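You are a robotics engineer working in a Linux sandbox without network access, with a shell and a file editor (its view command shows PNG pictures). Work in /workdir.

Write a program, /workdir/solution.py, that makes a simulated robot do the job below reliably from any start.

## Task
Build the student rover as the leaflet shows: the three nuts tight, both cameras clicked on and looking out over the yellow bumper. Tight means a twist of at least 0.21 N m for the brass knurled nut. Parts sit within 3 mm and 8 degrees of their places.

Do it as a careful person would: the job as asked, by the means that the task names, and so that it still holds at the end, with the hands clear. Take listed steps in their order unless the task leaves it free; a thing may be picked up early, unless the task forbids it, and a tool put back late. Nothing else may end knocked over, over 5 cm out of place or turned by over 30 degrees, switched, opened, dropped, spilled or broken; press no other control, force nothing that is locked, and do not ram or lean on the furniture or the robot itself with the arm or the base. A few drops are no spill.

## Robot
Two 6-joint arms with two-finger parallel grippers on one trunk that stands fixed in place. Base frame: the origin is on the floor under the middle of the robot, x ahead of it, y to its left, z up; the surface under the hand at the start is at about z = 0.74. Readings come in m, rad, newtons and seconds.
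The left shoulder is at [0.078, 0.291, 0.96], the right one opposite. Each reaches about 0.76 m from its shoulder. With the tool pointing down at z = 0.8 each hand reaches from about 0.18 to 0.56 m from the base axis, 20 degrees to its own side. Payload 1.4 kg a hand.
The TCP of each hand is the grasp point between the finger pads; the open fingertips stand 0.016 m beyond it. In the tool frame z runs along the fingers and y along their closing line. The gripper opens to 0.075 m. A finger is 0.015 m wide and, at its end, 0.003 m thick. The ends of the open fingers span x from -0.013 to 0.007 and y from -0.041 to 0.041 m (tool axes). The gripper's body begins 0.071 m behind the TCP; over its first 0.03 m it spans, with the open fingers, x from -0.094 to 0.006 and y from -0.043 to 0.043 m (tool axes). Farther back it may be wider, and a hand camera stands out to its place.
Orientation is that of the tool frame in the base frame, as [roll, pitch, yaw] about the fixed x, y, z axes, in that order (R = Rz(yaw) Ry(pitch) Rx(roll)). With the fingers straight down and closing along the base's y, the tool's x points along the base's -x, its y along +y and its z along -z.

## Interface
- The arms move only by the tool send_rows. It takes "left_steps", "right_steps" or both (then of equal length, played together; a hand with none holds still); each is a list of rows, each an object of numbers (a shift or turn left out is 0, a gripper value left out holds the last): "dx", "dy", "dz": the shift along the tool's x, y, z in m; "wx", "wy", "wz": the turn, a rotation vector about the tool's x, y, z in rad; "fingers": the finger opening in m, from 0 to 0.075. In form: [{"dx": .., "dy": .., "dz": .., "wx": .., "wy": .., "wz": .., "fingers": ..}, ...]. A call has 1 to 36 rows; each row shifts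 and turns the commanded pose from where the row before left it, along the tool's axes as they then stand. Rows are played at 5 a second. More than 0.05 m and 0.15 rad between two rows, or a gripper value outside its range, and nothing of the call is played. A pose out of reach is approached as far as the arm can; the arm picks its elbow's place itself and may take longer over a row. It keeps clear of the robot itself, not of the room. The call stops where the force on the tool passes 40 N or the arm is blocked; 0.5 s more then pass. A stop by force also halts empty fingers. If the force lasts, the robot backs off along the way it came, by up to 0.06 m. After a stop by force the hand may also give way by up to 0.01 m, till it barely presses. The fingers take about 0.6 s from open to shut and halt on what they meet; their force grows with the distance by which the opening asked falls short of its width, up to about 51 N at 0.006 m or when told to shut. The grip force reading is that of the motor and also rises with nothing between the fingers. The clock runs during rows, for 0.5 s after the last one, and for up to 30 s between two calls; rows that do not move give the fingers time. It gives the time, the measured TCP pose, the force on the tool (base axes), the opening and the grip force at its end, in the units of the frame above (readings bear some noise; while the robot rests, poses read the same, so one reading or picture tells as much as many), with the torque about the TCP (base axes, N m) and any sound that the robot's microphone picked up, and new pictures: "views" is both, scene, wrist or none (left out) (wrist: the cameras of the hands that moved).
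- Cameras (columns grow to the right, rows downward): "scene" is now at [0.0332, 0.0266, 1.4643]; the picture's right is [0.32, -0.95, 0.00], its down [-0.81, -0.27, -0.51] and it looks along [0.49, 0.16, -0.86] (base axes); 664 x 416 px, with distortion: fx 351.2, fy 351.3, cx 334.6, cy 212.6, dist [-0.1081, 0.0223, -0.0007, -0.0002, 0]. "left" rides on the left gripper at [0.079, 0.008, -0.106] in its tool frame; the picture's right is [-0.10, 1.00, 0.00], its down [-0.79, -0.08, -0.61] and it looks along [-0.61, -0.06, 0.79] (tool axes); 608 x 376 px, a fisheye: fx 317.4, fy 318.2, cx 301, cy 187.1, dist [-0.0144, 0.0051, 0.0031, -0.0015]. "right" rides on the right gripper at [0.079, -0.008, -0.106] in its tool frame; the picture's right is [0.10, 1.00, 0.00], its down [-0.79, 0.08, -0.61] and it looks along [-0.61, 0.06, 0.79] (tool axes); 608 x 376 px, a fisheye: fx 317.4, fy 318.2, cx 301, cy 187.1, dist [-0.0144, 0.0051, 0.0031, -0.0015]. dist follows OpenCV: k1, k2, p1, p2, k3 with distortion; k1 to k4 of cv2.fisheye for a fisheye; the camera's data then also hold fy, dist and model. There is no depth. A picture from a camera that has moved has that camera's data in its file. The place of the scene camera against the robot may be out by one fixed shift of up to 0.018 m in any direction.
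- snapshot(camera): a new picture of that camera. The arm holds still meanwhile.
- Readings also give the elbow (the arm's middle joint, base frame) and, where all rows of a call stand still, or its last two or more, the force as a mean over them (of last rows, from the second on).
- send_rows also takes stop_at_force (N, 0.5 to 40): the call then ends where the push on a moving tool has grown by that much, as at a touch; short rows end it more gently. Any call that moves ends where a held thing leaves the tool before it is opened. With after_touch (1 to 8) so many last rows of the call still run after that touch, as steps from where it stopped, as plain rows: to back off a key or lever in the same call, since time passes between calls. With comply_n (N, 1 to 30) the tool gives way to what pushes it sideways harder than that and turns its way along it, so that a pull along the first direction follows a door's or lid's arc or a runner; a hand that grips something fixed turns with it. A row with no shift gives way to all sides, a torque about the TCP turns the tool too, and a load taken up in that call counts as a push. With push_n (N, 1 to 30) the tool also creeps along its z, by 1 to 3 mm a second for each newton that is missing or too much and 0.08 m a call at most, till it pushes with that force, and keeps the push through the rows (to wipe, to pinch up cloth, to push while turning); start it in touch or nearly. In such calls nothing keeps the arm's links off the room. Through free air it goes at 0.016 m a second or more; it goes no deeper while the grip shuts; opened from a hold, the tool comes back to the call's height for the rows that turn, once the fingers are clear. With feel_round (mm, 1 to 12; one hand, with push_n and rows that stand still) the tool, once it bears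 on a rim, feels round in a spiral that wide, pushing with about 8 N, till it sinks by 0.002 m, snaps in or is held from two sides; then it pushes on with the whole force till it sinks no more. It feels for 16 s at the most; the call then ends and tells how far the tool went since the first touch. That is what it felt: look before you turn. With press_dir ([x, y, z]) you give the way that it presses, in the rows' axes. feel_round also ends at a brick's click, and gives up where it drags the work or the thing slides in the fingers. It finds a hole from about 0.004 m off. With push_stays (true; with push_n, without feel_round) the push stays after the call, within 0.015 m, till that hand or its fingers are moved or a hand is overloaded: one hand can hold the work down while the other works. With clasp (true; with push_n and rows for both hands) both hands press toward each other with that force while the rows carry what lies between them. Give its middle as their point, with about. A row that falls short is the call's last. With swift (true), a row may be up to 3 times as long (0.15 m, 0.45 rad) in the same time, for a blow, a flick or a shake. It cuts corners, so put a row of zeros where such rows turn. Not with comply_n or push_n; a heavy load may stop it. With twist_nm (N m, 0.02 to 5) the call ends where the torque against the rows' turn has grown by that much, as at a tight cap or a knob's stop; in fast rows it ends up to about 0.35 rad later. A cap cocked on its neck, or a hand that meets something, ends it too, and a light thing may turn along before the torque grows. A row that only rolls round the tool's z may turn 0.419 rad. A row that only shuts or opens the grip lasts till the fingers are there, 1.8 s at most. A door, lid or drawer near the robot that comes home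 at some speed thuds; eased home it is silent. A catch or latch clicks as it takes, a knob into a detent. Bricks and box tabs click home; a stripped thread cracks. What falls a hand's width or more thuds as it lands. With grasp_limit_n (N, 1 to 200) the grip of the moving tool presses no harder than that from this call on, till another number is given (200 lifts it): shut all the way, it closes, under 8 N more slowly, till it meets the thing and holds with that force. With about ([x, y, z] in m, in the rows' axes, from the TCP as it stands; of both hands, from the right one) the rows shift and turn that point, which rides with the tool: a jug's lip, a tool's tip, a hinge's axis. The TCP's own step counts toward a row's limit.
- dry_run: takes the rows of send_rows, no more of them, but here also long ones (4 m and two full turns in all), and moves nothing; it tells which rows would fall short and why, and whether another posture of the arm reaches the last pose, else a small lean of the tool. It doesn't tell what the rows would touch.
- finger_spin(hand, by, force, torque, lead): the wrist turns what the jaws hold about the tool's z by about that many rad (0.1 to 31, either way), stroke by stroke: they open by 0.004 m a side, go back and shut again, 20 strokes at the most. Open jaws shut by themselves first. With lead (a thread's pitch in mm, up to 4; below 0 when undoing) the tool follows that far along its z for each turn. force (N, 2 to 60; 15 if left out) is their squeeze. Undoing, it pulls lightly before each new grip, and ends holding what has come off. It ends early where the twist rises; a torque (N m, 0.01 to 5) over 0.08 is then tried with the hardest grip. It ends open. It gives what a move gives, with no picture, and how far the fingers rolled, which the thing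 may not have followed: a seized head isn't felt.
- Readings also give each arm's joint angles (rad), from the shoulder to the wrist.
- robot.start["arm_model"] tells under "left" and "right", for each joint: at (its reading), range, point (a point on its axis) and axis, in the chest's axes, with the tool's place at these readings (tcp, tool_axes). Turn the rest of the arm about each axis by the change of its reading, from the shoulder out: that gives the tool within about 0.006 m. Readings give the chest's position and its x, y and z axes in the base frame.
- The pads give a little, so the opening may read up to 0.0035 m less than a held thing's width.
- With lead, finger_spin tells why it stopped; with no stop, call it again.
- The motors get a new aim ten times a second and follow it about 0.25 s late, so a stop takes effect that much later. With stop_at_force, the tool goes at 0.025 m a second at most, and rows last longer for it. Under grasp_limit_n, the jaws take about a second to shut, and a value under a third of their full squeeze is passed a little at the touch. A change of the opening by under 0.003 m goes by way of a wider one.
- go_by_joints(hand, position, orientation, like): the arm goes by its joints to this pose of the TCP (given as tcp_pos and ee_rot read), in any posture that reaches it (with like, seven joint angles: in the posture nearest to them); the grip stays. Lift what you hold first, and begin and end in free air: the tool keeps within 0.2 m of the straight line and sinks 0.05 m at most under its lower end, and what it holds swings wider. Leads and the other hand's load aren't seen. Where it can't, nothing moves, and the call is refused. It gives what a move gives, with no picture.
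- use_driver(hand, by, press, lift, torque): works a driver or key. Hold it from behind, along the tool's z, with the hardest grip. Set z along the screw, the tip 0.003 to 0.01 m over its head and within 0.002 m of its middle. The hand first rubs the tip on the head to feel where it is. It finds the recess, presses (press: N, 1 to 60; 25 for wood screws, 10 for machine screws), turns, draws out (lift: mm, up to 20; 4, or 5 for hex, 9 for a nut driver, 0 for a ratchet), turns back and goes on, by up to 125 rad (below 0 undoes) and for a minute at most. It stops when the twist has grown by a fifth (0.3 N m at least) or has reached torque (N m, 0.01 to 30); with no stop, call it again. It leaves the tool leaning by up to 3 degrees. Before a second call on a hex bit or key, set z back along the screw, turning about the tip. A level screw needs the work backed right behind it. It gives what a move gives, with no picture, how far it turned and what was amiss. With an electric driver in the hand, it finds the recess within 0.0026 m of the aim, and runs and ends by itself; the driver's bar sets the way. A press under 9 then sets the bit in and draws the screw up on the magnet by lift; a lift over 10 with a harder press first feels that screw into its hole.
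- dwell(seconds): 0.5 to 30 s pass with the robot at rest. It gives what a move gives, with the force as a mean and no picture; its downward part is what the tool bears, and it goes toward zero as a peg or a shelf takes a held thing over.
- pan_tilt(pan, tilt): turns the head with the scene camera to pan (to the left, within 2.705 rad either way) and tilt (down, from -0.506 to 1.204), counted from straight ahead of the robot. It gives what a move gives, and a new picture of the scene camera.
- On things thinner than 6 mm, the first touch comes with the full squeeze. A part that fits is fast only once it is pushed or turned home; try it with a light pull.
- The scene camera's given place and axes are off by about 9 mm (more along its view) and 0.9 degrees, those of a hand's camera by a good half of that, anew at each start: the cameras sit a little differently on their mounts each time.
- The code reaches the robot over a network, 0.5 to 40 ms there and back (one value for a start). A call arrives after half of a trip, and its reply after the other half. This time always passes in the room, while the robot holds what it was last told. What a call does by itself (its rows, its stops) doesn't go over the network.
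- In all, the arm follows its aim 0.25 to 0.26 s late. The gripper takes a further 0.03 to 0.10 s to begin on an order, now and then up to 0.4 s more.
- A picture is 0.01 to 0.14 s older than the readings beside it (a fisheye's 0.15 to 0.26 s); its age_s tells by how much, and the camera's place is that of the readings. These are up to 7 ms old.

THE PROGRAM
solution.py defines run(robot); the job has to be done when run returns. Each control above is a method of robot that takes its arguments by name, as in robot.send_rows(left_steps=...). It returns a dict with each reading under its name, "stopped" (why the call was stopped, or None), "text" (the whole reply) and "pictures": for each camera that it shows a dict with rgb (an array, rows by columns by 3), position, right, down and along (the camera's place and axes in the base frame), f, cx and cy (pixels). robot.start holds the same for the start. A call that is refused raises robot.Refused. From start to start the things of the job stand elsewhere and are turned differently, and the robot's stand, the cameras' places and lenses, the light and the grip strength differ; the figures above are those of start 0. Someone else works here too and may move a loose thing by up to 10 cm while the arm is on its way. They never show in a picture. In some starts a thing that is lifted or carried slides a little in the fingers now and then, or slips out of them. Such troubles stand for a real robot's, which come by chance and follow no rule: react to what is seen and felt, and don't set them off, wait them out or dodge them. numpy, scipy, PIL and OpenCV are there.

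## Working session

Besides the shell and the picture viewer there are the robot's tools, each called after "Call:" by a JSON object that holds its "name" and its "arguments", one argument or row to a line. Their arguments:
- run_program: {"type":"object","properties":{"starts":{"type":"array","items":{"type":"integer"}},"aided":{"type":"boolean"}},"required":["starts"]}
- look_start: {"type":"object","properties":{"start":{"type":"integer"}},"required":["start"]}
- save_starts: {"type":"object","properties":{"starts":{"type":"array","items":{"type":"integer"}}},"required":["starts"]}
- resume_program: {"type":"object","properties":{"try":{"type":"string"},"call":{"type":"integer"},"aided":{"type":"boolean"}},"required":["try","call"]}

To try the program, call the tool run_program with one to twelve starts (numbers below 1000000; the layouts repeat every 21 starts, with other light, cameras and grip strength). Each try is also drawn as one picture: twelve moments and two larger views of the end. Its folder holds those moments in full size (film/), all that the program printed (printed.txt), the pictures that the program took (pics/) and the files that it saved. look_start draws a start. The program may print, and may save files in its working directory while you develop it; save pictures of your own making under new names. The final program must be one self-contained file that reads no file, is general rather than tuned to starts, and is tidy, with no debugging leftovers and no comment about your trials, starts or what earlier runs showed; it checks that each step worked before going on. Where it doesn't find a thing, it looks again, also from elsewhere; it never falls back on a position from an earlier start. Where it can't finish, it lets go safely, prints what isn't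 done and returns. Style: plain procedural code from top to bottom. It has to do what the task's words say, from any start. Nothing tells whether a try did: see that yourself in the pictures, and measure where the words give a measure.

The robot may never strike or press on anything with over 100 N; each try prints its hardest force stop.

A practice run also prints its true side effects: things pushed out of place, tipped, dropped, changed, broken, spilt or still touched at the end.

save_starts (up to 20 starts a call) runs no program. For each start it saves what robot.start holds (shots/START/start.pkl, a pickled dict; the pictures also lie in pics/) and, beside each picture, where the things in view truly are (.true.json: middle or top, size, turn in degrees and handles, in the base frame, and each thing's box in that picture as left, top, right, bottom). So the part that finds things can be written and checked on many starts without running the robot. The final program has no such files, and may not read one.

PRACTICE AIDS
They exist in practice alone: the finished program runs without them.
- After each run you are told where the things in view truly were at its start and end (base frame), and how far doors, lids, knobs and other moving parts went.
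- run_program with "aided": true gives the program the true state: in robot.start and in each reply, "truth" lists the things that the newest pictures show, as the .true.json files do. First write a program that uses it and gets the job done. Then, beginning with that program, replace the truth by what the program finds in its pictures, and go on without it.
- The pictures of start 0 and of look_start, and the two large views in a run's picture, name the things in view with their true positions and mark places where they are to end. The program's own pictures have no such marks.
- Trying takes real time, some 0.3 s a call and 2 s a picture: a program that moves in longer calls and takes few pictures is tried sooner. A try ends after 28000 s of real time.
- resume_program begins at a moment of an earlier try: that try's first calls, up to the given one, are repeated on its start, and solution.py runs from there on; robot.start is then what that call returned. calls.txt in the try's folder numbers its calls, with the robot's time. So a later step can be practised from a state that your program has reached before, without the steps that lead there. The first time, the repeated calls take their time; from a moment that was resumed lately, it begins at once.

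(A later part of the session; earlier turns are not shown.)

```bash
cd /workdir && ls runs/032_start209/film | tail -4; ls runs/032_start209/pics | tail -8
cat > /tmp/chk.py <<'E'
import numpy as np
# base x,y,turn | top deck | stereo | crossbar | white
D={198:((.508,.216,-72),(.513,.217,-72),(.467,.202,-72),(.523,.22,-72),(.523,.22,-72)),
199:((.463,.196,-94),(.467,.196,-94),(.419,.199,-94),(.478,.195,-93),(.478,.195,-93)),
200:((.466,.231,-92),(.471,.23,-93),(.423,.232,-92),(.481,.23,-93),(.481,.23,-93)),
201:((.481,.195,-93),(.484,.195,-93),(.436,.198,-93),(.494,.195,-92),(.494,.195,-92)),
202:((.52,.232,-94),(.525,.231,-94),(.477,.235,-94),(.536,.231,-94),(.536,.231,-95)),
203:((.453,.205,-88),(.456,.205,-88),(.408,.203,-88),(.467,.205,-88),(.467,.205,-88)),
204:((.471,.23,-103),(.476,.229,-103),(.429,.239,-103),(.486,.227,-103),(.486,.227,-103)),
205:((.465,.252,-89),(.468,.252,-89),(.42,.251,-89),(.479,.252,-89),(.479,.252,-89)),
206:((.472,.21,-99),(.475,.209,-99),(.428,.217,-98),(.485,.207,-99),(.485,.207,-99)),
207:((.481,.21,-93),(.485,.209,-93),(.437,.212,-93),(.496,.208,-93),(.496,.208,-94)),
208:((.511,.231,-79),(.515,.231,-79),(.468,.222,-79),(.525,.233,-78),(.525,.233,-79)),
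209:((.484,.205,-85),(.487,.205,-85),(.44,.201,-85),(.498,.206,-85),(.498,.206,-85))}
A=[]
for s,v in D.items():
    b=np.array(v[0]);a=np.radians(b[2]);R=np.array([[np.cos(a),np.sin(a)],[-np.sin(a),np.cos(a)]])
    A.append([[*(R@(np.array(p[:2])-b[:2])*1e3),p[2]-b[2]] for p in v[1:]])
A=np.array(A);print(A.mean(0).round(1));print(np.abs(A-A.mean(0)).max(0).round(1))
import glob,json
from PIL import Image
W=Image.new('RGB',(4*330,3*360))
for i,(s,v) in enumerate(D.items()):
    f=sorted(glob.glob(f'runs/032_start{s}/pics/*scene*.png')+glob.glob(f'runs/032_start{s}/pics/*scene*.jpg'),key=lambda p:int(p.split('/')[-1].split('_')[0]))[-1]
    c=json.load(open(f.rsplit('.',1)[0]+'.json'))
    d=np.array([v[0][0],v[0][1],.88])-np.array(c['position']);z=d@c['along']
    ff=c.get('f',c.get('fx'));u=c['cx']+ff*(d@c['right'])/z;w=c['cy']+ff*(d@c['down'])/z
    W.paste(Image.open(f).convert('RGB').crop((int(u-66),int(w-70),int(u+66),int(w+74))).resize((330,360),Image.LANCZOS),(i%4*330,i//4*360))
W.save('/tmp/ends.png')
E
python3 /tmp/chk.py
cmp solution.py runs/032_start209/solution.py && echo same
grep -n -i -E "truth|open\(|pickle|imwrite|\.save\(|start [0-9]|earlier|trial|debug|TODO" solution.py; grep -n "^import\|^from\|print(" solution.py
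```

```text
08_1279s.png
09_1664s.png
10_1948s.png
11_2243s.png
985_right.json
985_right.png
988_left.json
988_left.png
989_right.json
989_right.png
997_left.json
997_left.png
[[  0.3   3.9  -0.1]
 [  0.2 -44.    0.1]
 [  0.3  14.5   0.2]
 [  0.3  14.5  -0.1]]
[[0.6 1.2 0.9]
 [0.9 1.1 0.9]
 [1.  1.6 1.2]
 [1.  1.6 1.1]]
same
6:import collections
7:import functools
8:import itertools
9:from math import acos, asin, atan2, cos, degrees, hypot, pi, radians, sin
11:import cv2
12:import numpy as np
13:from scipy.linalg import block_diag
14:from scipy.optimize import least_squares
15:from scipy.spatial import ConvexHull, cKDTree
16:from scipy.spatial.transform import Rotation
1968:            print(f'{kind_of(name)}: {trouble}')
1980:        print(f'Stopping: {trouble}')
1988:        print(f'The hands are not clear: {trouble}')
1990:    print(f'Not done: {", ".join(missing)}' if missing else 'The rover is built.')
```

View /tmp/ends.png

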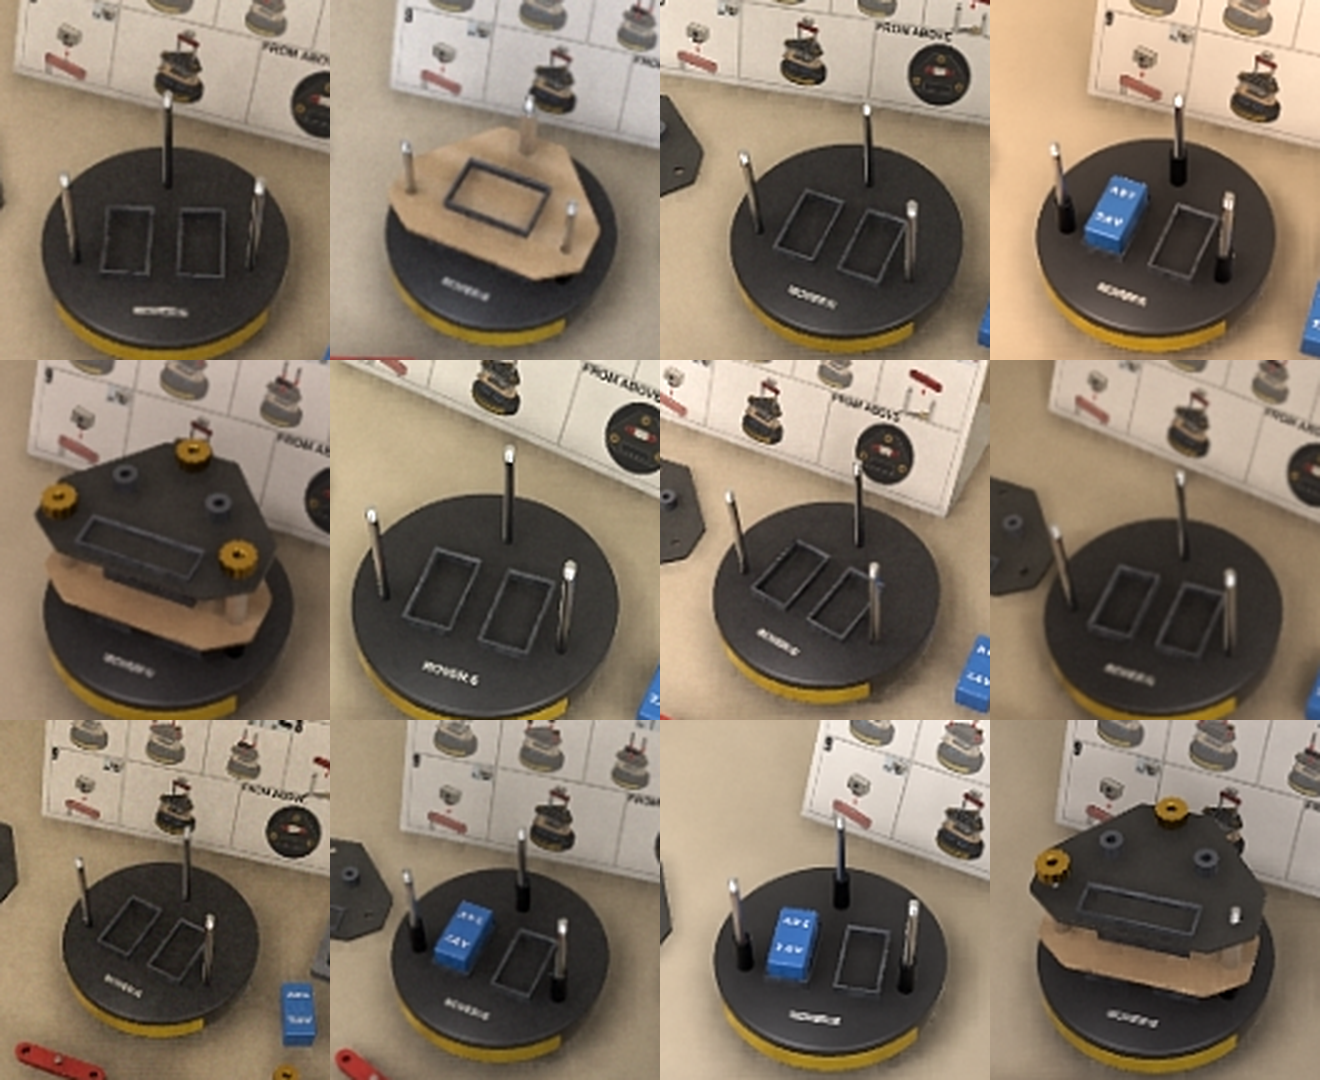

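```bash
cd /workdir && cat > /tmp/chk2.py <<'E'
import glob,numpy as np
from PIL import Image,ImageDraw
W=Image.new('RGB',(4*380,3*380))
for i,s in enumerate(range(198,210)):
    im=Image.open(sorted(glob.glob(f'runs/032_start{s}/film/11_*'))[-1]).convert('RGB')
    w,h=im.size
    c=im.crop((int(w*.33),int(h*.12),int(w*.33+h*.6),int(h*.72))).resize((380,380),Image.LANCZOS)
    ImageDraw.Draw(c).text((4,366),str(s),fill='red')
    W.paste(c,(i%4*380,i//4*380))
W.save('/tmp/ends2.png')
E
python3 /tmp/chk2.py
```

```text
(no output)
```

View /tmp/ends2.png

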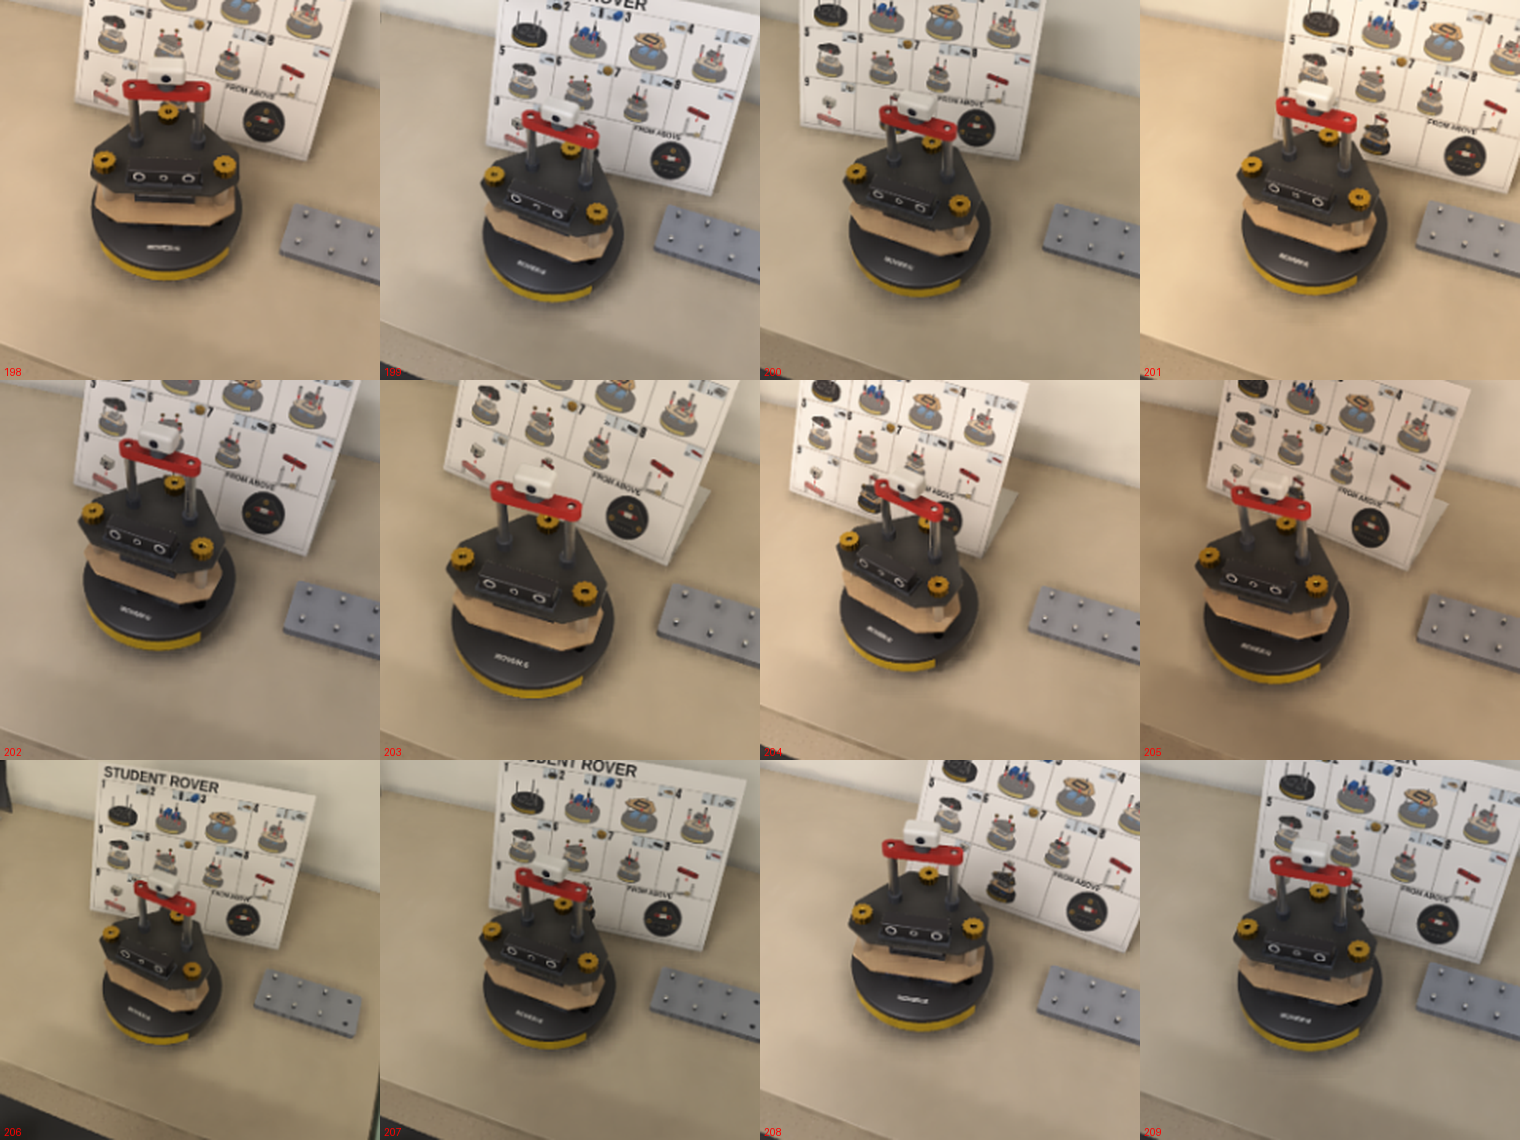

